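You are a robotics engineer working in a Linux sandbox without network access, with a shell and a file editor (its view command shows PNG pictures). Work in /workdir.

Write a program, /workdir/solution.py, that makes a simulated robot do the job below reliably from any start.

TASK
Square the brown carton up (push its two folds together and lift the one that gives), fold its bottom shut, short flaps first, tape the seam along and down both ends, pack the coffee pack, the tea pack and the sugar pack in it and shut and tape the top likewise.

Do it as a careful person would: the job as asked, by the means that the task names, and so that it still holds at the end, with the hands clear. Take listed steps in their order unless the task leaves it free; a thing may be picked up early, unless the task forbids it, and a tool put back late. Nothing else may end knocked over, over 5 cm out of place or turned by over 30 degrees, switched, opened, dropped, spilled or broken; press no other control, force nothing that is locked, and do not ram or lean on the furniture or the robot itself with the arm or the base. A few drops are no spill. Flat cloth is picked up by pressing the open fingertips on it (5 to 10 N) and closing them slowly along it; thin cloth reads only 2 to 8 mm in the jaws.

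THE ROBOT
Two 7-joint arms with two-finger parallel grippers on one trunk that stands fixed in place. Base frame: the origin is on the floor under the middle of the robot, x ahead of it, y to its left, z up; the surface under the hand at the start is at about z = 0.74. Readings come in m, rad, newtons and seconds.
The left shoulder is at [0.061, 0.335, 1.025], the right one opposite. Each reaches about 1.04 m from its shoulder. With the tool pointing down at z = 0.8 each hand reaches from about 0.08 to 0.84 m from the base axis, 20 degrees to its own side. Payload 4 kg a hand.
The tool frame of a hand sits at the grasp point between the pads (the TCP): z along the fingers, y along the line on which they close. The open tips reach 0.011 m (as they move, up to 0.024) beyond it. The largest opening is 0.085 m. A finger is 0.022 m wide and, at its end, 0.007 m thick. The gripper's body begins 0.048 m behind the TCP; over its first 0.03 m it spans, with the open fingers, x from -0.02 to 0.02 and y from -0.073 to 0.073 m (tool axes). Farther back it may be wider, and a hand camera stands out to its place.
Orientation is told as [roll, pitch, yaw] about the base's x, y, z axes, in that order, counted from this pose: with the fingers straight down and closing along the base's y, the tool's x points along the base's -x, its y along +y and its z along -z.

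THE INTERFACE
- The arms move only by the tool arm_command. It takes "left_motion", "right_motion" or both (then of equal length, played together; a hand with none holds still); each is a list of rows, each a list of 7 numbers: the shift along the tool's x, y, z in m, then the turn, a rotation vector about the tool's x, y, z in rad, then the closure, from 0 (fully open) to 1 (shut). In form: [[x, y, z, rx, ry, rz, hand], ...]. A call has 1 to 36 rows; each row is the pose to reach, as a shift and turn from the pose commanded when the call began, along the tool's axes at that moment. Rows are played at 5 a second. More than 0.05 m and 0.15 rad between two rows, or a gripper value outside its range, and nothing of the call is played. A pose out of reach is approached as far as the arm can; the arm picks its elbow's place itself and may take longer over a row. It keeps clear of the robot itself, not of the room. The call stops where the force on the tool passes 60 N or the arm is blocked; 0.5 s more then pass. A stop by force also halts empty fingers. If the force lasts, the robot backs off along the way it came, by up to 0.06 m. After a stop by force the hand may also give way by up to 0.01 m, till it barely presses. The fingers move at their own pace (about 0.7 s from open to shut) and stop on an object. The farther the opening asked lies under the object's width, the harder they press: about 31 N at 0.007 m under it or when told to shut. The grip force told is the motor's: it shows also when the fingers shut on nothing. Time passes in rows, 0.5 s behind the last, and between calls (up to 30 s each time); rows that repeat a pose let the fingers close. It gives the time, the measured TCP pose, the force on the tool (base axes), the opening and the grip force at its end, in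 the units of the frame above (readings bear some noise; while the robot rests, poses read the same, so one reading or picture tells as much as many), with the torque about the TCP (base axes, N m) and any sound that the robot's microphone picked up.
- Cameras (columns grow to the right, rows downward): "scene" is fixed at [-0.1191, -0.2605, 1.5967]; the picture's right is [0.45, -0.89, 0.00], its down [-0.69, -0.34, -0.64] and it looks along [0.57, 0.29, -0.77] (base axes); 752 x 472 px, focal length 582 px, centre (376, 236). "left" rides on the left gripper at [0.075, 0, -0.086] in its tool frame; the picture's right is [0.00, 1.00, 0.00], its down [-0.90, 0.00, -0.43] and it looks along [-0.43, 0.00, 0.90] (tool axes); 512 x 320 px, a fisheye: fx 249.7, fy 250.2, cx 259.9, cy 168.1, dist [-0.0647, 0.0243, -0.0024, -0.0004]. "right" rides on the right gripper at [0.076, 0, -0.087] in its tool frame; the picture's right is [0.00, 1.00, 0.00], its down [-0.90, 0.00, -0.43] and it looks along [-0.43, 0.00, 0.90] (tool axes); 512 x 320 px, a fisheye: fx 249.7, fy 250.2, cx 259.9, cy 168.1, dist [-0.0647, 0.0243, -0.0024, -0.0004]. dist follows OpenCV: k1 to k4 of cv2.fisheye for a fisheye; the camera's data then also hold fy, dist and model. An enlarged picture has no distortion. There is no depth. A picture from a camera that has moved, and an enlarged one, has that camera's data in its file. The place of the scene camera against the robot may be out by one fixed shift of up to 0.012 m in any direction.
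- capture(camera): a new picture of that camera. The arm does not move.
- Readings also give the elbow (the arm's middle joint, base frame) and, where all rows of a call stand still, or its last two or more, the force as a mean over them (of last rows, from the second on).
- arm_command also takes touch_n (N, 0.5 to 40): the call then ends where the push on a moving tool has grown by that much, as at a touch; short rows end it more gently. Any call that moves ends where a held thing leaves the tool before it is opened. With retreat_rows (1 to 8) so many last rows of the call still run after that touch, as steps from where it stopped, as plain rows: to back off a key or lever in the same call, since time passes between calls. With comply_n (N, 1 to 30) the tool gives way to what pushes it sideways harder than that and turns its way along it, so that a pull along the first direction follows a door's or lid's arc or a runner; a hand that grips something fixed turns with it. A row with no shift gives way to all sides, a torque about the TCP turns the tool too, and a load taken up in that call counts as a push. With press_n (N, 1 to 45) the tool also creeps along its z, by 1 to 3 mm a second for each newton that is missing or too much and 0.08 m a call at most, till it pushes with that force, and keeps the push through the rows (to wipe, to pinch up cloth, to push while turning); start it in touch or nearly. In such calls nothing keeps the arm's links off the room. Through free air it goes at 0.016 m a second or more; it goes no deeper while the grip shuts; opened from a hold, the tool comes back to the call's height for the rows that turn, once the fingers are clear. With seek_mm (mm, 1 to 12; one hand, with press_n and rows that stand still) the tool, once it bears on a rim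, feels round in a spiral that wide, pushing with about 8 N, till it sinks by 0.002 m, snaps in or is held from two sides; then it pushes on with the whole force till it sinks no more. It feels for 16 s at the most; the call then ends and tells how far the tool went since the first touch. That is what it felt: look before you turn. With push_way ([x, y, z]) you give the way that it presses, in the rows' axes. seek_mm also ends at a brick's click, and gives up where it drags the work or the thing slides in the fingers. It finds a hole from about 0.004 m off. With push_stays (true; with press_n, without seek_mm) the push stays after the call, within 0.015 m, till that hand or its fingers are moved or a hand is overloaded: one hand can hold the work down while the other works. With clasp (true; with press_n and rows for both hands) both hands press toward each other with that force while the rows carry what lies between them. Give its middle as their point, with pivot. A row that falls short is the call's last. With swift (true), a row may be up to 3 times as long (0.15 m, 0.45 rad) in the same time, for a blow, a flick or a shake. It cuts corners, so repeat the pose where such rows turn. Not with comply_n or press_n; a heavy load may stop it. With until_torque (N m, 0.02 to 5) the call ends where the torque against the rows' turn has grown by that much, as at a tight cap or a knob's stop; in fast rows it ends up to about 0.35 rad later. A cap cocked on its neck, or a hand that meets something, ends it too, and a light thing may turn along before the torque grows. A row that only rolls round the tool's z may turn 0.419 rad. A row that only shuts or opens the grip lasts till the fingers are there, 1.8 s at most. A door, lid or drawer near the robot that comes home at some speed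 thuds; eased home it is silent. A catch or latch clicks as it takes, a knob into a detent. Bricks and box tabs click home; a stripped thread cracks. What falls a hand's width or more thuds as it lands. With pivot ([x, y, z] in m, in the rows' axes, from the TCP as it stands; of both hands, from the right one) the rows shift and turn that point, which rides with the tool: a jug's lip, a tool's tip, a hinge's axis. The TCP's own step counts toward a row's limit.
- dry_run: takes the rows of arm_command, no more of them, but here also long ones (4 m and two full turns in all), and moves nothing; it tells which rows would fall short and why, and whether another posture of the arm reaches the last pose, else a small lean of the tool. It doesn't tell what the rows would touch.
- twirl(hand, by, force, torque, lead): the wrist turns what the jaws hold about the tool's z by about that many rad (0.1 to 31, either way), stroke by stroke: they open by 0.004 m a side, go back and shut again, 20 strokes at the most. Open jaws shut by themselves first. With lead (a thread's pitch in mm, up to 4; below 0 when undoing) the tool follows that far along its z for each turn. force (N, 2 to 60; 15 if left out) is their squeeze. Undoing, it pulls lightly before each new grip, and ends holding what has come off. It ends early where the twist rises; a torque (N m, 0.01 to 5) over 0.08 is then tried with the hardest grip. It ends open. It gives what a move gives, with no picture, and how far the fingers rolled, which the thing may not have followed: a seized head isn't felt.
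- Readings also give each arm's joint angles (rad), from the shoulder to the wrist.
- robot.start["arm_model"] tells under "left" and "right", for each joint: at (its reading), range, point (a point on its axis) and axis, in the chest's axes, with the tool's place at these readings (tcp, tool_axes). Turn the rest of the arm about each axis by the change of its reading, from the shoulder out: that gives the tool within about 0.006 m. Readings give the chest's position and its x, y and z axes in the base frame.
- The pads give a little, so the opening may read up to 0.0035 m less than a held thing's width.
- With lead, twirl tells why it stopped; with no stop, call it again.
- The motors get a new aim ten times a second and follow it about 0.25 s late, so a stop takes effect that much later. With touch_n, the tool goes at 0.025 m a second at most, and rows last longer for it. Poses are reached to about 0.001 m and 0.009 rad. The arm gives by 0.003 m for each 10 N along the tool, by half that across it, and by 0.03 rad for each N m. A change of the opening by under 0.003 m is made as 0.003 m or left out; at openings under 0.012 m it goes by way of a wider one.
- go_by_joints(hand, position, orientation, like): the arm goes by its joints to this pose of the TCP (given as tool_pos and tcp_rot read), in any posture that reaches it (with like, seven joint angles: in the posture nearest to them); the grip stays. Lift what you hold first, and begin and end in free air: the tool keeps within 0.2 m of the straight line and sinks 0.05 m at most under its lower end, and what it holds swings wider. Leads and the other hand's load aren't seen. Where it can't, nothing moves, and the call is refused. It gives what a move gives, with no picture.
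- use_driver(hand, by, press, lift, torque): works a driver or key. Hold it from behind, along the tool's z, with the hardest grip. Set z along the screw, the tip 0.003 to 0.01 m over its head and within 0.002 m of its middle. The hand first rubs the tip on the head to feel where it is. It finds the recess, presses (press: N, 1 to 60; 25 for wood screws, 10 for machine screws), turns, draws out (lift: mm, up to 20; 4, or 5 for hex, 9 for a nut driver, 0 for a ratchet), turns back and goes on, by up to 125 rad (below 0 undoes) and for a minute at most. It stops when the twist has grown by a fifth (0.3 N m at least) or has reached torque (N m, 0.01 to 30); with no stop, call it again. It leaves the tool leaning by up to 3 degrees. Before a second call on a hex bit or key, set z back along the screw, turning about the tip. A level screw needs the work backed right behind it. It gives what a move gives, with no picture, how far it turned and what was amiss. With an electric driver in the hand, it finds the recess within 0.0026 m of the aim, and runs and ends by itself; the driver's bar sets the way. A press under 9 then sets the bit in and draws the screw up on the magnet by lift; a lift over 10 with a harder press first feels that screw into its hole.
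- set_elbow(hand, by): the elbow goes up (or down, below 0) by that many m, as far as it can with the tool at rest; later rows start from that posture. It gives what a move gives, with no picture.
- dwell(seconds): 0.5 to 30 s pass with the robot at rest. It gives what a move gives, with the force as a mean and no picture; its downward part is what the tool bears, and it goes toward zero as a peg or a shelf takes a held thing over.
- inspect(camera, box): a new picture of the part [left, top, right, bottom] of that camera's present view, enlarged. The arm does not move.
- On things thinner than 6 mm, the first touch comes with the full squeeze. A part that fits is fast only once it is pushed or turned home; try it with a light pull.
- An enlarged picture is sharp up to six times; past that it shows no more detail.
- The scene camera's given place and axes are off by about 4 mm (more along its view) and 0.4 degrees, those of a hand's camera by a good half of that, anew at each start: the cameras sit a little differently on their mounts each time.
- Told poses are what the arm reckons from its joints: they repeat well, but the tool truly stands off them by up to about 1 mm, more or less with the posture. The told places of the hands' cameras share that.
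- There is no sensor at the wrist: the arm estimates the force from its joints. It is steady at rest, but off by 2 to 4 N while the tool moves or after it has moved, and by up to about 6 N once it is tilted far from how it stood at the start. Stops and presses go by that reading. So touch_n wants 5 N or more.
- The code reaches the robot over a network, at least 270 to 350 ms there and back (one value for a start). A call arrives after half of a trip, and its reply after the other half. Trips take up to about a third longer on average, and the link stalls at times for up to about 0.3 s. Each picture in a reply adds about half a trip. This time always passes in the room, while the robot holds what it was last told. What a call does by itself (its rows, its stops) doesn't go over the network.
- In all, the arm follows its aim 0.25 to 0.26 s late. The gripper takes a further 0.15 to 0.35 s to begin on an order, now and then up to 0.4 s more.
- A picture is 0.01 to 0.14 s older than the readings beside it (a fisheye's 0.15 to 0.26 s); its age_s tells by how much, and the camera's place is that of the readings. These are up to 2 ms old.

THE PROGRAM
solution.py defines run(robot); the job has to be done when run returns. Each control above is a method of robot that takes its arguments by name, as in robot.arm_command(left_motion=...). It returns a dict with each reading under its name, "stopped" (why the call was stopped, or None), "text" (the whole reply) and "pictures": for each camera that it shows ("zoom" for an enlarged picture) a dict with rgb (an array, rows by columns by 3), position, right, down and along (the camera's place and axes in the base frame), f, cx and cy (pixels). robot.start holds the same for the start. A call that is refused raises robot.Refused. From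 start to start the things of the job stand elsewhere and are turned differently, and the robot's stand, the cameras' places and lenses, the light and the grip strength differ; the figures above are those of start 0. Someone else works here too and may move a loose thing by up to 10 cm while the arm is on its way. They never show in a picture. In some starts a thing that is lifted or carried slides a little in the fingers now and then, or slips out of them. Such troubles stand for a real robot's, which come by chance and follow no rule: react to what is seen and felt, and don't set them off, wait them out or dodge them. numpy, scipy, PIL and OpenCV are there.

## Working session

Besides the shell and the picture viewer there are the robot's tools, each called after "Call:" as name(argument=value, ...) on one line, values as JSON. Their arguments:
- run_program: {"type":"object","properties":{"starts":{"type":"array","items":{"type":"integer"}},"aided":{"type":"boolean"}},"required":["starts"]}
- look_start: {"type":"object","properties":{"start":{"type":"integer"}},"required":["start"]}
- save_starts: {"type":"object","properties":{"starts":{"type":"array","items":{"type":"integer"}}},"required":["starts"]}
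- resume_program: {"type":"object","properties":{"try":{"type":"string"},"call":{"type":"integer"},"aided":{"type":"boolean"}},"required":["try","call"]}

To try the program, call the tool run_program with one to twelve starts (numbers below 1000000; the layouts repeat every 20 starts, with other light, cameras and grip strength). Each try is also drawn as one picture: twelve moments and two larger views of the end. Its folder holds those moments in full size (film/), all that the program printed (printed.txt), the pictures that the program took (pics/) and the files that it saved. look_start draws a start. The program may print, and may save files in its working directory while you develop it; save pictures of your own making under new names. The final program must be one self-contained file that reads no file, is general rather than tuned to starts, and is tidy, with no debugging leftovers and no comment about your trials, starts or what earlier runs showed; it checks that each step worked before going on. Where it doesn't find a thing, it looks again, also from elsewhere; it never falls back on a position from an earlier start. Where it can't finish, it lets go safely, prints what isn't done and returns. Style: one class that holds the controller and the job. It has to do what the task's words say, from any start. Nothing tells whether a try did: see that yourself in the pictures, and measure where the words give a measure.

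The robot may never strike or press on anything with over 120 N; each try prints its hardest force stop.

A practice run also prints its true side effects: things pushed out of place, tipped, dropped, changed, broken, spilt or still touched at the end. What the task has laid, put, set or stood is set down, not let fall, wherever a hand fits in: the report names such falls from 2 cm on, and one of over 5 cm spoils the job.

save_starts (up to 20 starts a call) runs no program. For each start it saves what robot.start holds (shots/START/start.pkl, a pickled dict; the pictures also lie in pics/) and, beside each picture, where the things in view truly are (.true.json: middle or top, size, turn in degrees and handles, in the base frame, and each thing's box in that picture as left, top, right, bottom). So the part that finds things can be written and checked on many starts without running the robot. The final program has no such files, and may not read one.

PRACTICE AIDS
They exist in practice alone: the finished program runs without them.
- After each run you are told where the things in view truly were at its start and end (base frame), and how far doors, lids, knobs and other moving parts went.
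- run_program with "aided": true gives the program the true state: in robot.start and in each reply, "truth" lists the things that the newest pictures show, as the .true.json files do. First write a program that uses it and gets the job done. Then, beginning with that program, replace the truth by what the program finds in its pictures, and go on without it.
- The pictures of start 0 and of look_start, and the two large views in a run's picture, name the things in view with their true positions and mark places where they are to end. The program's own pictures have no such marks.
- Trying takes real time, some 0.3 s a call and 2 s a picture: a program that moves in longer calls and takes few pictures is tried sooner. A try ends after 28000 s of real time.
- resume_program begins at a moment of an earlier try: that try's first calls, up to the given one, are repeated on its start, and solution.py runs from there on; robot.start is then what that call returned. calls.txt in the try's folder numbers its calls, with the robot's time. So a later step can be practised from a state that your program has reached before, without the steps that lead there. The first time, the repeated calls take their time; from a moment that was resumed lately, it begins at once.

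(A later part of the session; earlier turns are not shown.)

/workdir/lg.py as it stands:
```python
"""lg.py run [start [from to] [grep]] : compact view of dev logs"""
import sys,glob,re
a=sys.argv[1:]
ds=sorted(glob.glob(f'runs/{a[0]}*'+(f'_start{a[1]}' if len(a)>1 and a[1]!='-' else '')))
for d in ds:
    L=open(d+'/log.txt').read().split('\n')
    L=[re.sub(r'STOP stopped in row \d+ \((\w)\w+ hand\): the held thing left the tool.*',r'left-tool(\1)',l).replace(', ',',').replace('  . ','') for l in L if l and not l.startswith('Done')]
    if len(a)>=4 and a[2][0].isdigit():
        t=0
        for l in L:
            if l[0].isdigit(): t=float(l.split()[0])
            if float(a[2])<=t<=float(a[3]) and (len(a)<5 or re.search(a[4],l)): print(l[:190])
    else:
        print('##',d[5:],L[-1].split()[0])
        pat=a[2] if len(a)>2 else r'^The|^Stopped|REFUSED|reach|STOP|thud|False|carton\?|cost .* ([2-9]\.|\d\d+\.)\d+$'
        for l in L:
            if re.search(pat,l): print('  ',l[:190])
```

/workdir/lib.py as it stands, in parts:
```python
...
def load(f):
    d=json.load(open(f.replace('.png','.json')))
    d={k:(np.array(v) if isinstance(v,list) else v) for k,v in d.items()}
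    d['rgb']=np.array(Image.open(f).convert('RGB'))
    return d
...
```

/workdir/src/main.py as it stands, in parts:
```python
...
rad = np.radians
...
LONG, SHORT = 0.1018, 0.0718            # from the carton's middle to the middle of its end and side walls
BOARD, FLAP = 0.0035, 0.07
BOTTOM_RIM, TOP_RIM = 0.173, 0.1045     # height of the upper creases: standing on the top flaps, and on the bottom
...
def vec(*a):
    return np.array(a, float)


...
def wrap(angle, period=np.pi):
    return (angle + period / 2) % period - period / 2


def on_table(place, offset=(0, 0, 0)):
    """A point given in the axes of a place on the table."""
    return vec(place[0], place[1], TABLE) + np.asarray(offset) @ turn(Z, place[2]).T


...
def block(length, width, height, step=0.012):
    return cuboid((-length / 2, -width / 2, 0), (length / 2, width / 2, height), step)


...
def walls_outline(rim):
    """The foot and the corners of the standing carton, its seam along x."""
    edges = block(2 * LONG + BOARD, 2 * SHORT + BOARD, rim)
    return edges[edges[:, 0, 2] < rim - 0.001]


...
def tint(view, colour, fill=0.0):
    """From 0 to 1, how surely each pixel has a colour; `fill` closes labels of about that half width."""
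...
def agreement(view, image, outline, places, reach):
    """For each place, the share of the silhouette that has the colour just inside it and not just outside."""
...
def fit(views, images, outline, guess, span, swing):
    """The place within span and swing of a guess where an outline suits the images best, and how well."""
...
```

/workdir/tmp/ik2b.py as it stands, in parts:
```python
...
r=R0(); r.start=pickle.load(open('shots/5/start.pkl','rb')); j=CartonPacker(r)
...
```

Call:
run_program(starts=[100,101,104,106,107,108,109,118], aided=true)

```text
start 100: the program ran to its end; ended at 1813 s after 602 calls; force stops 0; side effects: none; picture: runs/046_start100/film.png
truly, at the start (base frame, m): brown carton middle [0.347, 0.003, 0.742], turned -96.0 degrees; coffee pack middle [0.525, 0.168, 0.76], turned -167.0 degrees; brown carton inside top [0.303, 0.008, 0.813], turned -96.0 degrees; tea pack middle [0.363, 0.199, 0.759], turned -129.0 degrees; sugar pack middle [0.533, 0.272, 0.756], turned 118.0 degrees; carton leaflet middle [0.706, -0.094, 0.873], turned -94.0 degrees; brown carton back top flap middle [0.417, -0.146, 0.751], turned to 0.0 degrees (shut 90.0, open 0.0); brown carton front top flap middle [0.433, -0.007, 0.742], turned to 0.0 degrees (shut 90.0, open 0.0); brown carton left top flap middle [0.432, 0.024, 0.748], turned to 0.0 degrees (shut 90.0, open 0.0); brown carton back wall middle [0.331, -0.136, 0.751], turned to 178.0 degrees (shut 90.0, open 0.0); red tape gun middle [0.405, -0.36, 0.769], turned 6.0 degrees; brown carton left wall middle [0.35, 0.033, 0.748], turned to 2.0 degrees (shut 90.0, open 0.0); serving board middle [0.43, 0.515, 0.748], turned -90.0 degrees; brown carton back bottom flap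 middle [0.245, -0.126, 0.751], turned to 0.0 degrees (shut 90.0, open 0.0); brown carton right bottom flap middle [0.246, -0.157, 0.744], turned to -0.0 degrees (shut 90.0, open 0.0); brown carton front bottom flap middle [0.261, 0.013, 0.742], turned to 0.0 degrees (shut 90.0, open 0.0)
truly, at the end (base frame, m): brown carton middle [0.465, 0.01, 0.792], turned -88.0 degrees; brown carton right top flap middle [0.396, -0.056, 0.839], turned to 89.7 degrees (shut 90.0, open 0.0); brown carton left top flap middle [0.389, 0.076, 0.839], turned to 89.7 degrees (shut 90.0, open 0.0); brown carton right wall middle [0.396, -0.092, 0.792], turned to 91.7 degrees (shut 90.0, open 0.0); brown carton left wall middle [0.389, 0.112, 0.792], turned to 91.7 degrees (shut 90.0, open 0.0); brown carton front top flap middle [0.429, 0.009, 0.843], turned to 90.1 degrees (shut 90.0, open 0.0); brown carton back top flap middle [0.357, 0.011, 0.843], turned to 90.0 degrees (shut 90.0, open 0.0); red tape gun middle [0.408, -0.356, 0.769], turned 6.0 degrees; brown carton back wall middle [0.321, 0.01, 0.792], turned to 88.3 degrees (shut 90.0, open 0.0); carton leaflet middle [0.706, -0.094, 0.873], turned -94.0 degrees
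truly, parts that move: brown carton back top flap turns from 90 (shut) to 0 (open) degrees: 0 at the start, -1.5 to 91 on the way, 90 at the end; brown carton front top flap turns from 90 (shut) to 0 (open) degrees: 0 at the start, -2 to 90.3 on the way, 90.1 at the end; brown carton left top flap turns from 90 (shut) to 0 (open) degrees: 0 at the start, 0 to 107.7 on the way, 89.7 at the end; brown carton back wall turns from 90 (shut) to 0 (open) degrees: 178 at the start, 45 to 178 on the way, 88.3 at the end; brown carton left wall turns from 90 (shut) to 0 (open) degrees: 2 at the start, 2 to 135 on the way, 91.7 at the end; brown carton back bottom flap turns from 90 (shut) to 0 (open) degrees: 0 at the start, 0 to 90.3 on the way, 90 at the end; brown carton right bottom flap turns from 90 (shut) to 0 (open) degrees: -0 at the start, -0 to 149.4 on the way, 89.7 at the end; brown carton front bottom flap turns from 90 (shut) to 0 (open) degrees: 0 at the start, 0 to 90.3 on the way, 90 at the end
The hands look for the tape gun, because the right hand lost what it held.
The hands look for the tape gun, because the right hand lost what it held.

start 101: the program ran to its end; ended at 1553 s after 509 calls; force stops 0; side effects: none; picture: runs/046_start101/film.png
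truly, at the start (base frame, m): brown carton middle [0.387, -0.133, 0.742], turned -69.0 degrees; coffee pack middle [0.378, 0.068, 0.76], turned 88.0 degrees; brown carton inside top [0.346, -0.149, 0.813], turned -69.0 degrees; tea pack middle [0.363, 0.184, 0.759], turned -127.0 degrees; sugar pack middle [0.497, 0.082, 0.756], turned 101.0 degrees; brown carton back top flap middle [0.518, -0.232, 0.751], turned to 0.0 degrees (shut 90.0, open 0.0); brown carton back wall middle [0.438, -0.264, 0.751], turned to 178.0 degrees (shut 90.0, open 0.0); brown carton back bottom flap middle [0.358, -0.295, 0.751], turned to 0.0 degrees (shut 90.0, open 0.0); brown carton front top flap middle [0.468, -0.102, 0.742], turned to 0.0 degrees (shut 90.0, open 0.0); brown carton left top flap middle [0.453, -0.075, 0.748], turned to 0.0 degrees (shut 90.0, open 0.0); brown carton left wall middle [0.376, -0.105, 0.748], turned to 2.0 degrees (shut 90.0, open 0.0); brown carton front bottom flap middle [0.307, -0.165, 0.742], turned to 0.0 degrees (shut 90.0, open 0.0); carton leaflet middle [0.745, -0.108, 0.873], turned -98.0 degrees; brown carton left bottom flap middle [0.299, -0.135, 0.748], turned to 0.0 degrees (shut 90.0, open 0.0); red tape gun middle [0.53, -0.482, 0.769], turned 3.0 degrees; serving board middle [0.48, 0.415, 0.748], turned -90.0 degrees
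truly, at the end (base frame, m): brown carton middle [0.487, -0.124, 0.792], turned -91.0 degrees; brown carton right top flap middle [0.414, -0.191, 0.839], turned to 89.7 degrees (shut 90.0, open 0.0); brown carton left top flap middle [0.416, -0.059, 0.839], turned to 89.7 degrees (shut 90.0, open 0.0); brown carton right wall middle [0.414, -0.227, 0.792], turned to 88.7 degrees (shut 90.0, open 0.0); brown carton left wall middle [0.416, -0.023, 0.792], turned to 88.7 degrees (shut 90.0, open 0.0); brown carton back top flap middle [0.379, -0.126, 0.843], turned to 89.9 degrees (shut 90.0, open 0.0); brown carton front top flap middle [0.451, -0.124, 0.843], turned to 90.0 degrees (shut 90.0, open 0.0); brown carton back wall middle [0.343, -0.125, 0.792], turned to 91.3 degrees (shut 90.0, open 0.0); red tape gun middle [0.527, -0.486, 0.769], turned 3.0 degrees
truly, parts that move: brown carton back top flap turns from 90 (shut) to 0 (open) degrees: 0 at the start, -0.6 to 90.2 on the way, 89.9 at the end; brown carton back wall turns from 90 (shut) to 0 (open) degrees: 178 at the start, 45 to 178 on the way, 91.3 at the end; brown carton back bottom flap turns from 90 (shut) to 0 (open) degrees: 0 at the start, 0 to 90.3 on the way, 90 at the end; brown carton front top flap turns from 90 (shut) to 0 (open) degrees: 0 at the start, -1.6 to 90.1 on the way, 90 at the end; brown carton left top flap turns from 90 (shut) to 0 (open) degrees: 0 at the start, 0 to 109.2 on the way, 89.7 at the end; brown carton left wall turns from 90 (shut) to 0 (open) degrees: 2 at the start, 2 to 135 on the way, 88.7 at the end; brown carton front bottom flap turns from 90 (shut) to 0 (open) degrees: 0 at the start, 0 to 90.3 on the way, 90 at the end; brown carton left bottom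 flap turns from 90 (shut) to 0 (open) degrees: 0 at the start, 0 to 147.1 on the way, 89.7 at the end
The coffee slipped out of the hand; looking for it.

start 104: the program ran to its end; ended at 1762 s after 546 calls; force stops 0; side effects: none; picture: runs/046_start104/film.png
truly, at the start (base frame, m): brown carton middle [0.477, -0.167, 0.742], turned -113.0 degrees; coffee pack middle [0.404, 0.047, 0.76], turned 16.0 degrees; brown carton inside top [0.436, -0.15, 0.813], turned -113.0 degrees; tea pack middle [0.351, 0.186, 0.759], turned 96.0 degrees; sugar pack middle [0.51, 0.113, 0.756], turned -91.0 degrees; brown carton back wall middle [0.423, -0.296, 0.751], turned to 178.0 degrees (shut 90.0, open 0.0); brown carton back top flap middle [0.502, -0.329, 0.751], turned to 0.0 degrees (shut 90.0, open 0.0); brown carton front top flap middle [0.557, -0.201, 0.742], turned to 0.0 degrees (shut 90.0, open 0.0); brown carton left wall middle [0.489, -0.139, 0.748], turned to 2.0 degrees (shut 90.0, open 0.0); brown carton left top flap middle [0.565, -0.171, 0.748], turned to 0.0 degrees (shut 90.0, open 0.0); brown carton right wall middle [0.411, -0.324, 0.744], turned to 2.0 degrees (shut 90.0, open 0.0); brown carton right top flap middle [0.487, -0.356, 0.744], turned to -0.0 degrees (shut 90.0, open 0.0); brown carton back bottom flap middle [0.343, -0.262, 0.751], turned to 0.0 degrees (shut 90.0, open 0.0); brown carton front bottom flap middle [0.398, -0.133, 0.742], turned to 0.0 degrees (shut 90.0, open 0.0); brown carton left bottom flap middle [0.413, -0.107, 0.748], turned to 0.0 degrees (shut 90.0, open 0.0); brown carton right bottom flap middle [0.335, -0.291, 0.744], turned to -0.0 degrees (shut 90.0, open 0.0)
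truly, at the end (base frame, m): brown carton middle [0.521, -0.13, 0.792], turned -90.0 degrees; brown carton left top flap middle [0.451, -0.067, 0.839], turned to 89.8 degrees (shut 90.0, open 0.0); brown carton right top flap middle [0.448, -0.199, 0.839], turned to 89.8 degrees (shut 90.0, open 0.0); brown carton left wall middle [0.449, -0.031, 0.792], turned to 87.4 degrees (shut 90.0, open 0.0); brown carton right wall middle [0.449, -0.235, 0.792], turned to 87.4 degrees (shut 90.0, open 0.0); brown carton front top flap middle [0.485, -0.13, 0.843], turned to 90.1 degrees (shut 90.0, open 0.0); brown carton back top flap middle [0.413, -0.136, 0.843], turned to 90.1 degrees (shut 90.0, open 0.0); brown carton back wall middle [0.377, -0.136, 0.792], turned to 92.6 degrees (shut 90.0, open 0.0); red tape gun middle [0.496, -0.506, 0.769], turned 16.0 degrees
truly, parts that move: brown carton back wall turns from 90 (shut) to 0 (open) degrees: 178 at the start, 45 to 178 on the way, 92.6 at the end; brown carton back top flap turns from 90 (shut) to 0 (open) degrees: 0 at the start, -0.1 to 90.7 on the way, 90.1 at the end; brown carton front top flap turns from 90 (shut) to 0 (open) degrees: 0 at the start, -0.1 to 90.3 on the way, 90.1 at the end; brown carton left wall turns from 90 (shut) to 0 (open) degrees: 2 at the start, 2 to 135 on the way, 87.4 at the end; brown carton left top flap turns from 90 (shut) to 0 (open) degrees: 0 at the start, 0 to 105.2 on the way, 89.8 at the end; brown carton right wall turns from 90 (shut) to 0 (open) degrees: 2 at the start, 2 to 135 on the way, 87.4 at the end; brown carton right top flap turns from 90 (shut) to 0 (open) degrees: -0 at the start, -0 to 104.5 on the way, 89.8 at the end; brown carton back bottom flap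 turns from 90 (shut) to 0 (open) degrees: 0 at the start, 0 to 90.3 on the way, 90 at the end
all done

start 106: the program ran to its end; ended at 1860 s after 645 calls; force stops 0; side effects: none; picture: runs/046_start106/film.png
truly, at the start (base frame, m): brown carton middle [0.576, -0.156, 0.742], turned -115.0 degrees; coffee pack middle [0.494, 0.106, 0.76], turned 6.0 degrees; brown carton inside top [0.535, -0.136, 0.813], turned -115.0 degrees; tea pack middle [0.492, 0.198, 0.759], turned -88.0 degrees; sugar pack middle [0.655, 0.046, 0.756], turned 102.0 degrees; brown carton back wall middle [0.515, -0.282, 0.751], turned to 178.0 degrees (shut 90.0, open 0.0); brown carton right wall middle [0.502, -0.309, 0.744], turned to 2.0 degrees (shut 90.0, open 0.0); brown carton back bottom flap middle [0.437, -0.245, 0.751], turned to 0.0 degrees (shut 90.0, open 0.0); brown carton back top flap middle [0.593, -0.319, 0.751], turned to 0.0 degrees (shut 90.0, open 0.0); brown carton right bottom flap middle [0.428, -0.274, 0.744], turned to -0.0 degrees (shut 90.0, open 0.0); brown carton right top flap middle [0.577, -0.345, 0.744], turned to -0.0 degrees (shut 90.0, open 0.0); brown carton left wall middle [0.589, -0.128, 0.748], turned to 2.0 degrees (shut 90.0, open 0.0); brown carton front bottom flap middle [0.498, -0.118, 0.742], turned to 0.0 degrees (shut 90.0, open 0.0); brown carton front top flap middle [0.653, -0.193, 0.742], turned to 0.0 degrees (shut 90.0, open 0.0); brown carton left bottom flap middle [0.514, -0.093, 0.748], turned to 0.0 degrees (shut 90.0, open 0.0); brown carton left top flap middle [0.663, -0.164, 0.748], turned to 0.0 degrees (shut 90.0, open 0.0)
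truly, at the end (base frame, m): brown carton middle [0.45, -0.071, 0.792], turned 0.0 degrees; brown carton front top flap middle [0.45, -0.099, 0.865], turned to 52.7 degrees (shut 90.0, open 0.0); brown carton back top flap middle [0.457, -0.186, 0.865], turned to 52.4 degrees (shut 90.0, open 0.0); brown carton left top flap middle [0.387, -0.141, 0.84], turned to 88.7 degrees (shut 90.0, open 0.0); brown carton right top flap middle [0.52, -0.144, 0.84], turned to 88.7 degrees (shut 90.0, open 0.0); brown carton left wall middle [0.352, -0.143, 0.792], turned to 87.3 degrees (shut 90.0, open 0.0); brown carton back wall middle [0.457, -0.215, 0.792], turned to 92.7 degrees (shut 90.0, open 0.0); red tape gun middle [0.528, -0.508, 0.769], turned 5.0 degrees; brown carton right wall middle [0.555, -0.143, 0.792], turned to 87.3 degrees (shut 90.0, open 0.0)
truly, parts that move: brown carton back wall turns from 90 (shut) to 0 (open) degrees: 178 at the start, 45 to 178 on the way, 92.7 at the end; brown carton right wall turns from 90 (shut) to 0 (open) degrees: 2 at the start, 2 to 135 on the way, 87.3 at the end; brown carton back bottom flap turns from 90 (shut) to 0 (open) degrees: 0 at the start, -1.5 to 90.3 on the way, 90 at the end; brown carton back top flap turns from 90 (shut) to 0 (open) degrees: 0 at the start, -0.5 to 90.8 on the way, 52.4 at the end; brown carton right bottom flap turns from 90 (shut) to 0 (open) degrees: -0 at the start, -0 to 148.4 on the way, 89.7 at the end; brown carton right top flap turns from 90 (shut) to 0 (open) degrees: -0 at the start, -0 to 106.5 on the way, 88.7 at the end; brown carton left wall turns from 90 (shut) to 0 (open) degrees: 2 at the start, 2 to 135 on the way, 87.3 at the end; brown carton front bottom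 flap turns from 90 (shut) to 0 (open) degrees: 0 at the start, -1.5 to 90.3 on the way, 90 at the end
The coffee slipped out of the hand; looking for it.
The hands look for the tape gun, because the right hand lost what it held.
Stopped, because no unbroken strip of tape could be laid. Not done: tape the top; extra

start 107: the program ran to its end; ended at 1480 s after 491 calls; force stops 0; side effects: none; picture: runs/046_start107/film.png
truly, at the start (base frame, m): brown carton middle [0.493, -0.123, 0.742], turned -54.0 degrees; coffee pack middle [0.43, 0.086, 0.76], turned -125.0 degrees; brown carton inside top [0.456, -0.149, 0.813], turned -54.0 degrees; tea pack middle [0.608, 0.074, 0.759], turned 173.0 degrees; sugar pack middle [0.652, 0.199, 0.756], turned 62.0 degrees; brown carton back bottom flap middle [0.504, -0.287, 0.751], turned to 0.0 degrees (shut 90.0, open 0.0); brown carton back wall middle [0.574, -0.237, 0.751], turned to 178.0 degrees (shut 90.0, open 0.0); brown carton right bottom flap middle [0.524, -0.31, 0.744], turned to -0.0 degrees (shut 90.0, open 0.0); brown carton front bottom flap middle [0.422, -0.173, 0.742], turned to 0.0 degrees (shut 90.0, open 0.0); brown carton left bottom flap middle [0.408, -0.147, 0.748], turned to 0.0 degrees (shut 90.0, open 0.0); brown carton left wall middle [0.475, -0.099, 0.748], turned to 2.0 degrees (shut 90.0, open 0.0); brown carton back top flap middle [0.644, -0.187, 0.751], turned to 0.0 degrees (shut 90.0, open 0.0); brown carton left top flap middle [0.542, -0.051, 0.748], turned to 0.0 degrees (shut 90.0, open 0.0); brown carton front top flap middle [0.563, -0.073, 0.742], turned to 0.0 degrees (shut 90.0, open 0.0); serving board middle [0.58, 0.415, 0.748], turned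 -90.0 degrees; carton leaflet middle [0.85, -0.133, 0.873], turned -84.0 degrees
truly, at the end (base frame, m): brown carton middle [0.556, -0.113, 0.792], turned -91.0 degrees; brown carton left top flap middle [0.487, -0.048, 0.839], turned to 89.9 degrees (shut 90.0, open 0.0); brown carton right top flap middle [0.482, -0.181, 0.839], turned to 89.9 degrees (shut 90.0, open 0.0); brown carton left wall middle [0.485, -0.013, 0.792], turned to 87.5 degrees (shut 90.0, open 0.0); brown carton right wall middle [0.483, -0.216, 0.792], turned to 87.5 degrees (shut 90.0, open 0.0); brown carton front top flap middle [0.52, -0.112, 0.843], turned to 90.2 degrees (shut 90.0, open 0.0); brown carton back top flap middle [0.448, -0.117, 0.843], turned to 90.2 degrees (shut 90.0, open 0.0); brown carton back wall middle [0.412, -0.117, 0.792], turned to 92.5 degrees (shut 90.0, open 0.0); red tape gun middle [0.677, -0.519, 0.769], turned 11.0 degrees
truly, parts that move: brown carton back bottom flap turns from 90 (shut) to 0 (open) degrees: 0 at the start, 0 to 90.3 on the way, 90 at the end; brown carton back wall turns from 90 (shut) to 0 (open) degrees: 178 at the start, 45.5 to 178 on the way, 92.5 at the end; brown carton right bottom flap turns from 90 (shut) to 0 (open) degrees: -0 at the start, -0 to 148.9 on the way, 89.7 at the end; brown carton front bottom flap turns from 90 (shut) to 0 (open) degrees: 0 at the start, 0 to 90.3 on the way, 90 at the end; brown carton left bottom flap turns from 90 (shut) to 0 (open) degrees: 0 at the start, 0 to 147.7 on the way, 89.7 at the end; brown carton left wall turns from 90 (shut) to 0 (open) degrees: 2 at the start, 2 to 134.5 on the way, 87.5 at the end; brown carton back top flap turns from 90 (shut) to 0 (open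) degrees: 0 at the start, -0.6 to 90.8 on the way, 90.2 at the end; brown carton left top flap turns from 90 (shut) to 0 (open) degrees: 0 at the start, 0 to 105.6 on the way, 89.9 at the end
all done

start 108: the program ran to its end; ended at 1608 s after 525 calls; force stops 0; side effects: none; picture: runs/046_start108/film.png
truly, at the start (base frame, m): brown carton middle [0.551, -0.068, 0.742], turned -81.0 degrees; coffee pack middle [0.409, 0.087, 0.76], turned 87.0 degrees; brown carton inside top [0.507, -0.075, 0.813], turned -81.0 degrees; tea pack middle [0.469, 0.196, 0.759], turned -149.0 degrees; sugar pack middle [0.679, 0.097, 0.756], turned -84.0 degrees; brown carton back bottom flap middle [0.489, -0.22, 0.751], turned to 0.0 degrees (shut 90.0, open 0.0); brown carton back wall middle [0.574, -0.206, 0.751], turned to 178.0 degrees (shut 90.0, open 0.0); brown carton front bottom flap middle [0.466, -0.082, 0.742], turned to 0.0 degrees (shut 90.0, open 0.0); red tape gun middle [0.555, -0.404, 0.769], turned 26.0 degrees; brown carton back top flap middle [0.659, -0.192, 0.751], turned to 0.0 degrees (shut 90.0, open 0.0); brown carton left bottom flap middle [0.465, -0.051, 0.748], turned to 0.0 degrees (shut 90.0, open 0.0); brown carton left wall middle [0.546, -0.038, 0.748], turned to 2.0 degrees (shut 90.0, open 0.0); serving board middle [0.53, 0.465, 0.748], turned -90.0 degrees; brown carton front top flap middle [0.636, -0.054, 0.742], turned to 0.0 degrees (shut 90.0, open 0.0); brown carton left top flap middle [0.628, -0.025, 0.748], turned to 0.0 degrees (shut 90.0, open 0.0); carton leaflet middle [0.834, -0.135, 0.873], turned -90.0 degrees
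truly, at the end (base frame, m): brown carton middle [0.522, -0.031, 0.792], turned -91.0 degrees; brown carton right top flap middle [0.45, -0.095, 0.839], turned to 89.7 degrees (shut 90.0, open 0.0); brown carton left top flap middle [0.451, 0.037, 0.839], turned to 89.7 degrees (shut 90.0, open 0.0); brown carton right wall middle [0.448, -0.131, 0.792], turned to 90.6 degrees (shut 90.0, open 0.0); brown carton front top flap middle [0.486, -0.031, 0.843], turned to 90.0 degrees (shut 90.0, open 0.0); brown carton left wall middle [0.452, 0.073, 0.792], turned to 90.6 degrees (shut 90.0, open 0.0); brown carton back top flap middle [0.414, -0.028, 0.843], turned to 90.0 degrees (shut 90.0, open 0.0); brown carton back wall middle [0.378, -0.027, 0.792], turned to 89.4 degrees (shut 90.0, open 0.0); red tape gun middle [0.556, -0.405, 0.769], turned 25.0 degrees
truly, parts that move: brown carton back bottom flap turns from 90 (shut) to 0 (open) degrees: 0 at the start, 0 to 90.3 on the way, 90 at the end; brown carton back wall turns from 90 (shut) to 0 (open) degrees: 178 at the start, 45.2 to 178 on the way, 89.4 at the end; brown carton front bottom flap turns from 90 (shut) to 0 (open) degrees: 0 at the start, 0 to 90.3 on the way, 90 at the end; brown carton back top flap turns from 90 (shut) to 0 (open) degrees: 0 at the start, -0.6 to 90.9 on the way, 90 at the end; brown carton left bottom flap turns from 90 (shut) to 0 (open) degrees: 0 at the start, 0 to 147.5 on the way, 89.7 at the end; brown carton left wall turns from 90 (shut) to 0 (open) degrees: 2 at the start, 2 to 134.8 on the way, 90.6 at the end; brown carton front top flap turns from 90 (shut) to 0 (open) degrees: 0 at the start, -1 to 90.2 on the way, 90 at the end; brown carton left top flap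 turns from 90 (shut) to 0 (open) degrees: 0 at the start, 0 to 107.9 on the way, 89.7 at the end
all done

start 109: the program ran to its end; ended at 1642 s after 539 calls; force stops 0; side effects: none; picture: runs/046_start109/film.png
truly, at the start (base frame, m): brown carton middle [0.442, -0.033, 0.742], turned -54.0 degrees; coffee pack middle [0.518, 0.15, 0.76], turned -46.0 degrees; brown carton inside top [0.406, -0.059, 0.813], turned -54.0 degrees; tea pack middle [0.654, 0.247, 0.759], turned 115.0 degrees; sugar pack middle [0.639, 0.12, 0.756], turned 24.0 degrees; brown carton back bottom flap middle [0.455, -0.196, 0.751], turned to 0.0 degrees (shut 90.0, open 0.0); brown carton back wall middle [0.524, -0.146, 0.751], turned to 178.0 degrees (shut 90.0, open 0.0); brown carton front bottom flap middle [0.372, -0.084, 0.742], turned to 0.0 degrees (shut 90.0, open 0.0); brown carton left bottom flap middle [0.357, -0.057, 0.748], turned to 0.0 degrees (shut 90.0, open 0.0); brown carton left wall middle [0.424, -0.008, 0.748], turned to 2.0 degrees (shut 90.0, open 0.0); brown carton back top flap middle [0.594, -0.095, 0.751], turned to 0.0 degrees (shut 90.0, open 0.0); brown carton front top flap middle [0.511, 0.018, 0.742], turned to 0.0 degrees (shut 90.0, open 0.0); brown carton left top flap middle [0.491, 0.04, 0.748], turned to 0.0 degrees (shut 90.0, open 0.0); serving board middle [0.53, 0.465, 0.748], turned -90.0 degrees; carton leaflet middle [0.822, -0.099, 0.873], turned -91.0 degrees
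truly, at the end (base frame, m): brown carton middle [0.521, -0.09, 0.792], turned -90.0 degrees; brown carton left top flap middle [0.449, -0.022, 0.839], turned to 89.7 degrees (shut 90.0, open 0.0); brown carton right top flap middle [0.45, -0.155, 0.839], turned to 89.7 degrees (shut 90.0, open 0.0); brown carton left wall middle [0.45, 0.013, 0.792], turned to 90.8 degrees (shut 90.0, open 0.0); brown carton right wall middle [0.449, -0.19, 0.792], turned to 90.8 degrees (shut 90.0, open 0.0); brown carton back top flap middle [0.413, -0.087, 0.843], turned to 89.9 degrees (shut 90.0, open 0.0); brown carton front top flap middle [0.486, -0.09, 0.843], turned to 90.0 degrees (shut 90.0, open 0.0); brown carton back wall middle [0.378, -0.087, 0.792], turned to 89.2 degrees (shut 90.0, open 0.0); red tape gun middle [0.603, -0.447, 0.769], turned -6.0 degrees
truly, parts that move: brown carton back bottom flap turns from 90 (shut) to 0 (open) degrees: 0 at the start, 0 to 90.3 on the way, 90 at the end; brown carton back wall turns from 90 (shut) to 0 (open) degrees: 178 at the start, 46.5 to 178 on the way, 89.2 at the end; brown carton front bottom flap turns from 90 (shut) to 0 (open) degrees: 0 at the start, 0 to 90.3 on the way, 90 at the end; brown carton left bottom flap turns from 90 (shut) to 0 (open) degrees: 0 at the start, 0 to 148 on the way, 89.7 at the end; brown carton left wall turns from 90 (shut) to 0 (open) degrees: 2 at the start, 2 to 133.5 on the way, 90.8 at the end; brown carton back top flap turns from 90 (shut) to 0 (open) degrees: 0 at the start, -0.8 to 91.5 on the way, 89.9 at the end; brown carton front top flap turns from 90 (shut) to 0 (open) degrees: 0 at the start, -1.5 to 90.3 on the way, 90 at the end; brown carton left top flap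 turns from 90 (shut) to 0 (open) degrees: 0 at the start, 0 to 111.6 on the way, 89.7 at the end
all done

start 118: the program ran to its end; ended at 868 s after 274 calls; force stops 0; side effects: none; picture: runs/046_start118/film.png
truly, at the start (base frame, m): brown carton middle [0.442, -0.145, 0.742], turned -87.0 degrees; coffee pack middle [0.277, 0.098, 0.76], turned 50.0 degrees; brown carton inside top [0.398, -0.147, 0.813], turned -87.0 degrees; tea pack middle [0.392, 0.074, 0.759], turned 136.0 degrees; sugar pack middle [0.576, 0.069, 0.756], turned 178.0 degrees; carton leaflet middle [0.701, -0.279, 0.873], turned -91.0 degrees; brown carton right top flap middle [0.533, -0.31, 0.744], turned to -0.0 degrees (shut 90.0, open 0.0); red tape gun middle [0.423, -0.515, 0.769], turned -9.0 degrees; brown carton back top flap middle [0.535, -0.28, 0.751], turned to 0.0 degrees (shut 90.0, open 0.0); brown carton right wall middle [0.45, -0.315, 0.744], turned to 2.0 degrees (shut 90.0, open 0.0); brown carton back wall middle [0.449, -0.284, 0.751], turned to 178.0 degrees (shut 90.0, open 0.0); brown carton right bottom flap middle [0.368, -0.318, 0.744], turned to -0.0 degrees (shut 90.0, open 0.0); brown carton back bottom flap middle [0.363, -0.289, 0.751], turned to 0.0 degrees (shut 90.0, open 0.0); brown carton front top flap middle [0.529, -0.14, 0.742], turned to 0.0 degrees (shut 90.0, open 0.0); serving board middle [0.43, 0.365, 0.748], turned -90.0 degrees; brown carton left top flap middle [0.523, -0.111, 0.748], turned to 0.0 degrees (shut 90.0, open 0.0)
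truly, at the end (base frame, m): brown carton middle [0.317, -0.163, 0.861], turned -88.0 degrees; coffee pack middle [0.277, 0.098, 0.76], turned 50.0 degrees; brown carton inside top [0.389, -0.161, 0.906], turned -88.0 degrees; tea pack middle [0.392, 0.074, 0.759], turned 136.0 degrees; sugar pack middle [0.576, 0.069, 0.756], turned 178.0 degrees; brown carton left bottom flap middle [0.388, -0.094, 0.908], turned to 89.9 degrees (shut 90.0, open 0.0); brown carton right bottom flap middle [0.391, -0.226, 0.908], turned to 89.9 degrees (shut 90.0, open 0.0); brown carton left wall middle [0.386, -0.058, 0.861], turned to 90.3 degrees (shut 90.0, open 0.0); brown carton back bottom flap middle [0.425, -0.159, 0.912], turned to 90.1 degrees (shut 90.0, open 0.0); brown carton right wall middle [0.392, -0.262, 0.861], turned to 90.3 degrees (shut 90.0, open 0.0); brown carton front bottom flap middle [0.353, -0.162, 0.912], turned to 90.2 degrees (shut 90.0, open 0.0); brown carton back wall middle [0.461, -0.158, 0.861], turned to 89.7 degrees (shut 90.0, open 0.0); brown carton left top flap middle [0.386, -0.058, 0.779], turned to 0.0 degrees (shut 90.0, open 0.0); brown carton right top flap middle [0.392, -0.262, 0.779], turned to 0.0 degrees (shut 90.0, open 0.0); brown carton front top flap middle [0.318, -0.163, 0.775], turned to 0.3 degrees (shut 90.0, open 0.0); red tape gun middle [0.429, -0.516, 0.769], turned -10.0 degrees
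truly, parts that move: brown carton right top flap turns from 90 (shut) to 0 (open) degrees: -0 at the start, -0 to -0 on the way, 0 at the end; brown carton back top flap turns from 90 (shut) to 0 (open) degrees: 0 at the start, -0.4 to 2 on the way, 0.7 at the end; brown carton right wall turns from 90 (shut) to 0 (open) degrees: 2 at the start, 2 to 135 on the way, 90.3 at the end; brown carton back wall turns from 90 (shut) to 0 (open) degrees: 178 at the start, 45 to 178 on the way, 89.7 at the end; brown carton right bottom flap turns from 90 (shut) to 0 (open) degrees: -0 at the start, -0 to 150.4 on the way, 89.9 at the end; brown carton back bottom flap turns from 90 (shut) to 0 (open) degrees: 0 at the start, -1.7 to 90.3 on the way, 90.1 at the end; brown carton front top flap turns from 90 (shut) to 0 (open) degrees: 0 at the start, -0.6 to 1.5 on the way, 0.3 at the end; brown carton left top flap turns from 90 (shut) to 0 (open) degrees: 0 at the start, 0 to 0 on the way, 0 at the end
Stopped, because the carton does not stay at the work spot. Not done: tape the bottom; turn the carton upright; pack the coffee, the tea and the sugar; fold the top shut; tape the top; extra
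```

```bash
cd /workdir; python3 lg.py 046 - '^The|^Stopped|REFUSED|reach|STOP|thud|False|carton\?|cost .* ([2-9]\.|\d\d+\.)\d+$' | cut -c1-150 | grep -v "left-tool" | head -70
```

```text
## 046_start100 1812
   The hands look for the tape gun,because the right hand lost what it held.
   The hands look for the tape gun,because the right hand lost what it held.
## 046_start101 1552
   The coffee slipped out of the hand; looking for it.
## 046_start104 1761
## 046_start106 1858
   The coffee slipped out of the hand; looking for it.
   1095 find coffee False [0.494,0.107,0.099] [0.33,0.19,0.43,0.24] 
   The hands look for the tape gun,because the right hand lost what it held.
   Stopped,because no unbroken strip of tape could be laid. Not done: tape the top; extra
## 046_start107 1479
## 046_start108 1606
   37 find tea False [0.0,0.0,0.0] [0.3,0.18,0.13,0.12] 
   56 find tea False [0.0,0.0,0.0] [0.37,0.11,0.08] 
## 046_start109 1641
## 046_start118 Stopped,because
   Stopped,because the carton does not stay at the work spot. Not done: tape the bottom; turn the carton upright; pack the coffee,the tea and the suga
```

```bash
cd /workdir && python3 lg.py 046 118 700 900 'carton|taped' | cut -c1-130;  python3 lg.py 046 106 1380 1560 'tape |hub|roll_to' | cut -c1-130
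```

```text
728 carton [0.3872,-0.1677,1.5196] [0.89] true [0.317,-0.16,0.861] -90 bbf=90 bw=90 fbf=90 lbf=90 lw=90 rbf=90 rw=90
782 carton [0.396,-0.1703,1.6397] [0.83] true [0.319,-0.162,0.861] -89 bbf=90 bw=90 fbf=90 lbf=90 lw=90 rbf=90 rw=90
835 carton [0.3843,-0.1693,1.4934] [0.83] true [0.314,-0.158,0.861] -92 bbf=90 bw=90 fbf=90 lbf=90 lw=90 rbf=90 rw=90
Stopped,because the carton does not stay at the work spot. Not done: tape the bottom; turn the carton upright; pack the coffee,the
1474 tape l[0.3922,-0.147,0.8657] F[0.8,1.0,10.3] w0.0614
1479 hub [ 69.2 -24.8 -26.5] T [-0.13  0.44 -0.08] grip 21.1
1487 tape r[0.45,-0.3738,0.95] F[-0.2,-1.5,-4.5] w0.0218
1487 hub [ 70.1 -23.6 -16.9] T [-0.25  0.15 -0.06] grip 20.9
1495 tape r[0.4924,-0.5287,0.791] F[-0.8,-0.3,-1.0] w0.0218
1495 hub [ 71.3 -24.3 -18.7] T [-0.08  0.3  -0.02] grip 20.9
1536 tape l[0.3907,-0.1477,0.8677] F[-1.5,2.6,11.3] w0.0525
1542 hub [ 69.3 -24.7 -26.8] T [0.02 0.28 0.06] grip 20.9
1550 tape r[0.4503,-0.3736,0.9501] F[2.6,-2.6,-3.9] w0.0218
1550 hub [ 70.5 -23.6 -18. ] T [-0.49  0.23 -0.05] grip 20.9
1558 tape r[0.4921,-0.5294,0.7906] F[-0.4,-0.3,-4.9] w0.0218
1558 hub [ 70.7 -24.4 -19.1] T [-0.31  0.26 -0.05] grip 20.5
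```

```bash
cd /workdir && cat > tmp/c1.py <<'E'
import pickle,glob,sys,numpy as np
exec(open('src/main.py').read())
def views(run):
    S=pickle.load(open(run+'/shots.pkl','rb')); S=[s for s in S if 'find_carton' in s['who']]
    out=[]
    for a,b in zip(S[::2],S[1::2]):
        T={t['name']:t for s in (a,b) for t in s['truth']}
        vs=[]
        for s in (a,b):
            v=s['view']; rgb=cv2.GaussianBlur(v['rgb'].astype(np.float32),(0,0),0.6)+2
            vs.append(dict(v,colour=(rgb/(255*s['cast'])).astype(np.float32)))
        c=T.get('brown carton')
        if not c: continue
        w=[T.get('brown carton '+k+' wall') for k in ('back','left','right')]
        m=vec(*c['centre']); rim=BOTTOM_RIM if m[2]>0.83 else TOP_RIM
        if w[0]: mid=(m+w[0]['centre'])/2
        elif w[1] and w[2]: mid=(vec(*w[1]['centre'])+w[2]['centre'])/2
        elif 'brown carton inside top' in T: mid=vec(*T['brown carton inside top']['centre'])
        else: continue
        yaw=wrap(rad(c['yaw'])-np.pi/4)+np.pi/4
        out.append((a['time'],vs,vec(mid[0],mid[1],yaw),rim))
    return out
def proj(v,P):
    d=P-v['position']; x,y,z=d@v['right'],d@v['down'],d@v['along']; r=np.hypot(x,y); a=np.arctan2(r,z); s=a*np.polyval([*v['dist'][::-1],1],a*a)/r
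    return np.c_[v['cx']+v['f']*x*s,v['cy']+v['fy']*y*s]
if __name__=='__main__':
    L=[x for x in views(sys.argv[1]) if abs(x[0]-float(sys.argv[2]))<5][0]; t,vs,true,rim=L
    rows=[]
    for v in vs:
        im=v['rgb'].copy(); ti=(np.dstack([tint(v,'brown')]*3)*255).astype(np.uint8)
        for p in proj(v,on_table(true,walls_outline(rim)[:,0])):
            for i in (im,ti): cv2.circle(i,tuple(np.round(p).astype(int)),1,(0,255,0),-1)
        rows.append(np.hstack([im,ti]))
    cv2.imwrite('tmp/a.png',np.vstack(rows)[...,::-1])
E
python3 tmp/c1.py runs/046_start118 835
```

```text
(no output)
```

View /workdir/tmp/a.png

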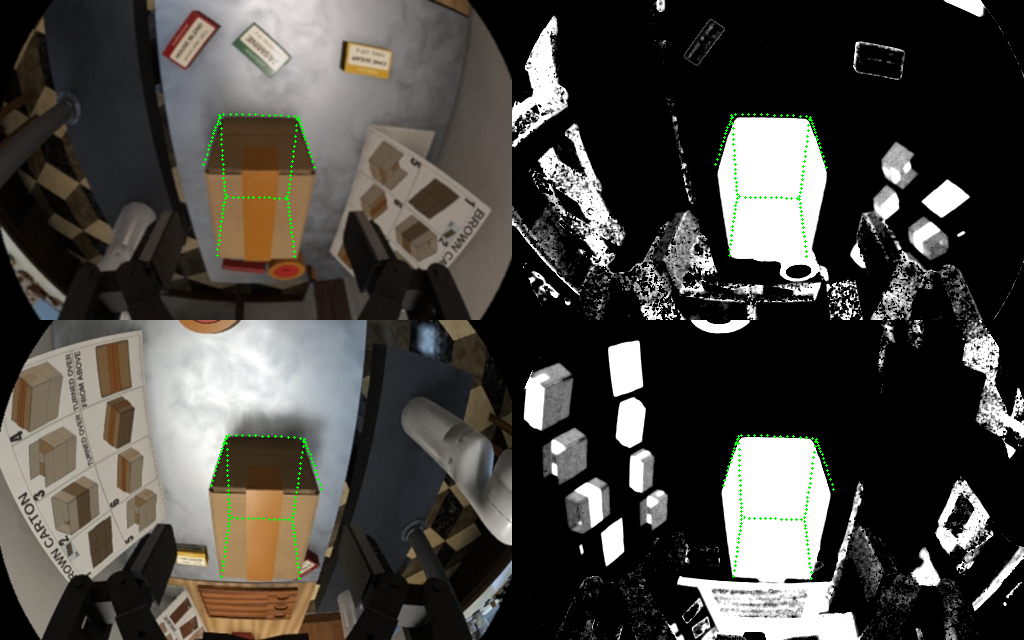

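```bash
cd /workdir && nproc && cat > tmp/c2.py <<'E'
exec(open('tmp/c1.py').read().split("if __name__")[0])
from multiprocessing import Pool
def one(run):
    out=[]
    for t,vs,true,rim in views(run):
        ims=[tint(v,'brown') for v in vs]; row=[]
        guess=true+vec(0.004,-0.005,0.02)
        for size,blur,top in VAR:
            e=block(2*LONG+size,2*SHORT+size,rim)
            if not top: e=e[e[:,0,2]<rim-0.001]
            I=[cv2.GaussianBlur(i,(0,0),blur) if blur else i for i in ims]
            p,s=fit(vs,I,e,guess,0.024,0.12); row.append([*(p-true),s])
        out.append((run,t,row))
    return out
VAR=[(BOARD,0,0),(0,0,0),(0,2.5,0),(BOARD,2.5,0),(0,0,1),(0,2.5,1),(BOARD,2.5,1)]
R=sum(Pool(8).map(one,sorted(glob.glob('runs/046*')+glob.glob('runs/038*'))),[])
A=np.array([r[2] for r in R]); print(len(A))
for k,v in enumerate(VAR):
    a=A[:,k]*[1e3,1e3,57.3,1]; print(v,'mean',a.mean(0).round(1),'sd',a.std(0).round(2),'max',abs(a).max(0).round(1),'minscore',a[:,3].min().round(2))
E
OMP_NUM_THREADS=1 python3 tmp/c2.py
```

```text
2
262
(0.0035, 0, 0) mean [ 0.  -2.5  0.2  0.8] sd [5.6  4.77 1.61 0.12] max [41.8 32.   5.4  1. ] minscore 0.36
(0, 0, 0) mean [ 0.  -0.2  0.4  0.9] sd [4.67 4.56 1.6  0.09] max [39.7 34.   7.1  1. ] minscore 0.34
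(0, 2.5, 0) mean [ 0.2 -0.1  0.5  0.5] sd [4.13 4.54 1.65 0.04] max [39.9 40.2 12.4  0.6] minscore 0.23
(0.0035, 2.5, 0) mean [ 0.1 -0.6  0.5  0.5] sd [4.26 4.65 1.49 0.05] max [42.4 38.6 12.4  0.6] minscore 0.24
(0, 0, 1) mean [ 0.2 -0.   0.3  0.7] sd [4.8  4.33 1.16 0.18] max [42.  33.9  5.1  0.9] minscore 0.22
(0, 2.5, 1) mean [ 0.4 -0.2  0.3  0.4] sd [5.18 3.64 1.27 0.1 ] max [42.8 30.9  4.1  0.6] minscore 0.16
(0.0035, 2.5, 1) mean [ 0.5 -0.5  0.2  0.4] sd [5.43 3.43 1.15 0.1 ] max [42.8 27.8  3.3  0.6] minscore 0.19
```

```bash
cd /workdir && cat >> tmp/c2.py <<'E'
bad=(abs(A[:,1,:2]).max(1)>0.012)
for r,b in zip(R,bad):
    if b: print(r[0][5:],round(r[1]),np.round(np.array(r[2][1])*[1e3,1e3,57.3,1],1))
for k,v in enumerate(VAR):
    a=A[~bad,k]*[1e3,1e3,57.3,1]; print(v,'mean',a.mean(0).round(1),'sd',a.std(0).round(2),'max',abs(a).max(0).round(1),'minscore',a[:,3].min().round(2))
pickle.dump(R,open('tmp/c2.pkl','wb'))
E
OMP_NUM_THREADS=1 python3 tmp/c2.py | tail -n +9
```

```text
038_start0 260 [ 39.5 -30.    7.1   0.4]
038_start18 209 [ 38.8 -34.    3.3   0.5]
038_start18 215 [ -8.9 -30.7  -1.8   0.3]
038_start18 222 [ 39.7 -34.    4.2   0.6]
(0.0035, 0, 0) mean [-0.3 -2.   0.2  0.8] sd [3.44 3.36 1.55 0.12] max [ 7.  10.8  4.4  1. ] minscore 0.54
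(0, 0, 0) mean [-0.4  0.3  0.3  0.9] sd [1.92 2.22 1.53 0.06] max [6.1 7.  6.9 1. ] minscore 0.69
(0, 2.5, 0) mean [-0.2  0.4  0.4  0.5] sd [1.33 1.33 1.34 0.03] max [2.8 3.  5.4 0.6] minscore 0.44
(0.0035, 2.5, 0) mean [-0.3 -0.1  0.4  0.5] sd [1.94 2.21 1.15 0.04] max [4.5 8.5 3.9 0.6] minscore 0.38
(0, 0, 1) mean [-0.1  0.4  0.3  0.7] sd [1.86 2.32 1.11 0.18] max [5.3 7.8 5.1 0.9] minscore 0.37
(0, 2.5, 1) mean [-0.   0.2  0.3  0.4] sd [1.39 1.42 1.23 0.1 ] max [3.2 4.  4.1 0.6] minscore 0.22
(0.0035, 2.5, 1) mean [-0.2 -0.1  0.2  0.4] sd [1.59 1.73 1.14 0.1 ] max [5.3 9.1 3.3 0.6] minscore 0.19
```

```bash
cd /workdir && cat > tmp/c3.py <<'E'
exec(open('tmp/c1.py').read().split("if __name__")[0])
R=pickle.load(open('tmp/c2.pkl','rb')); D={}
for run in sorted({r[0] for r in R}):
    for t,vs,true,rim in views(run): D[run,t]=(true[2],rim)
for seamy in (0,1):
    for run in sorted({r[0] for r in R}):
        a=np.array([r[2] for r in R if r[0]==run and (abs(D[r[0],r[1]][0])>0.8)==seamy and abs(r[2][1][0])<0.008])
        if len(a)>3: a=a[...,2]*57.3; print(seamy,run[9:],len(a),*[f"| {a[:,k].mean():5.1f} {a[:,k].std():4.1f} {abs(a[:,k]).max():4.1f}" for k in (0,2,5)])
E
python3 tmp/c3.py
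```

```text
0 start11 11 |   0.0  0.9  2.0 |   0.1  0.4  0.9 |  -0.0  0.3  0.6
0 start15 12 |   0.3  0.5  1.0 |   0.3  1.3  1.9 |   0.1  1.7  2.4
0 start2 10 |  -0.7  0.4  1.3 |   0.7  0.6  1.5 |   0.3  0.7  1.2
0 start3 13 |   0.7  0.7  2.0 |   0.6  1.4  2.3 |   0.4  1.6  2.2
0 start100 12 |  -0.4  1.2  4.4 |   0.1  1.5  2.1 |  -0.0  1.6  2.1
0 start101 10 |   0.4  0.5  1.6 |   0.4  0.8  1.9 |   0.4  0.9  2.1
0 start104 11 |   0.0  0.3  0.5 |   0.9  0.8  2.0 |   0.6  1.2  2.2
0 start106 13 |  -0.7  0.6  2.4 |  -1.2  2.8  5.4 |  -0.5  2.4  4.1
0 start107 10 |   0.1  0.5  0.8 |  -1.0  1.7  3.3 |  -0.7  1.7  2.9
0 start108 10 |  -0.1  0.4  0.7 |   0.7  0.7  1.8 |   0.2  0.7  1.4
0 start109 12 |   0.2  0.7  1.1 |   1.6  1.3  3.3 |   0.9  1.0  2.2
0 start118 5 |   0.0  1.4  2.8 |   0.6  0.6  1.8 |   0.6  0.7  1.9
1 start11 10 |   0.5  1.4  2.5 |  -0.5  0.5  1.2 |  -0.4  0.5  0.9
1 start15 10 |   0.6  1.5  2.3 |   0.9  0.6  1.8 |   0.7  0.4  1.2
1 start2 13 |   1.2  2.1  3.9 |   1.1  0.6  1.9 |   1.0  0.4  1.5
1 start3 11 |   0.9  1.3  2.4 |   0.9  0.4  1.7 |   0.8  0.3  1.7
1 start100 12 |  -1.2  2.4  3.8 |  -0.4  0.5  1.3 |  -0.4  0.4  1.1
1 start101 10 |   0.6  1.5  3.2 |   0.4  0.3  0.9 |   0.4  0.3  0.9
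1 start104 14 |   1.6  1.6  4.0 |   2.1  0.7  3.2 |   1.8  0.5  2.6
1 start106 11 |  -2.6  0.9  3.4 |  -0.7  0.9  2.2 |  -0.8  0.8  2.0
1 start107 10 |  -0.3  1.4  2.2 |  -0.5  0.5  1.5 |  -0.5  0.5  1.7
1 start108 11 |   1.2  1.4  3.5 |   0.6  0.4  1.2 |   0.6  0.3  1.2
1 start109 11 |   0.8  1.1  2.7 |   1.4  0.2  2.0 |   1.4  0.3  2.0
1 start118 6 |   1.8  1.9  3.0 |   0.1  0.2  0.4 |   0.1  0.2  0.4
```

```bash
cd /workdir && cat > tmp/c4.py <<'E'
exec(open('tmp/c1.py').read().split("if __name__")[0])
from multiprocessing import Pool
def outline(rim,size,skew):
    e=block(2*LONG+size,2*SHORT+size,rim); e=e[e[:,0,2]<rim-0.001]; e[:,0,0]+=skew*e[:,0,1]; return e
def one(run):
    out=[]
    for t,vs,true,rim in views(run):
        ims=[tint(v,'brown') for v in vs]; row=[]
        guess=true+vec(0.004,-0.005,0.02)
        for size,blur in VAR:
            I=[cv2.GaussianBlur(i,(0,0),blur) for i in ims]; F=[]
            for sk in (-0.05,-0.025,0,0.025,0.05):
                o=outline(rim,size,sk); p,s=fit(vs,I,o,guess,0.024,0.12)
                F.append((p,s,sum(agreement(v,i,o,p[None],0.002)[0] for v,i in zip(vs,I))))
            p,s,_=max(F,key=lambda f:f[2]); row.append([*(p-true),s,abs(true[2])>0.8])
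        out.append(row)
    return out
VAR=[(0,1.0),(0,1.6),(0.0015,1.6)]
A=np.array(sum(Pool(2).map(one,sorted(glob.glob('runs/046*'))),[]))
for k,v in enumerate(VAR):
  for sy in (0,1):
    a=A[A[:,k,4]==sy,k,:4]*[1e3,1e3,57.3,1]; print(v,sy,'mean',a.mean(0).round(1),'sd',a.std(0).round(2),'max',abs(a).max(0).round(1),'minscore',a[:,3].min().round(2))
E
time OMP_NUM_THREADS=1 python3 tmp/c4.py
```

```text
(0, 1.0) 0 mean [-0.2  0.6 -0.   0.9] sd [1.74 1.88 0.93 0.06] max [2.6 6.1 3.5 0.9] minscore 0.66
(0, 1.0) 1 mean [-0.2  0.6  0.6  0.8] sd [1.54 1.68 1.03 0.07] max [2.7 6.3 2.6 0.9] minscore 0.66
(0, 1.6) 0 mean [-0.4  0.7 -0.   0.7] sd [1.38 1.29 0.76 0.05] max [2.5 2.7 2.7 0.7] minscore 0.59
(0, 1.6) 1 mean [-0.4  0.7  0.5  0.7] sd [1.37 1.4  1.05 0.05] max [2.8 3.  2.3 0.8] minscore 0.58
(0.0015, 1.6) 0 mean [0.1 0.3 0.1 0.7] sd [2.06 2.17 0.82 0.04] max [4.  6.8 3.8 0.8] minscore 0.56
(0.0015, 1.6) 1 mean [ 0.2 -0.   0.5  0.7] sd [2.   2.66 1.21 0.05] max [4.2 8.2 2.7 0.8] minscore 0.54
real	0m24.457s
user	0m46.441s
sys	0m0.303s
```

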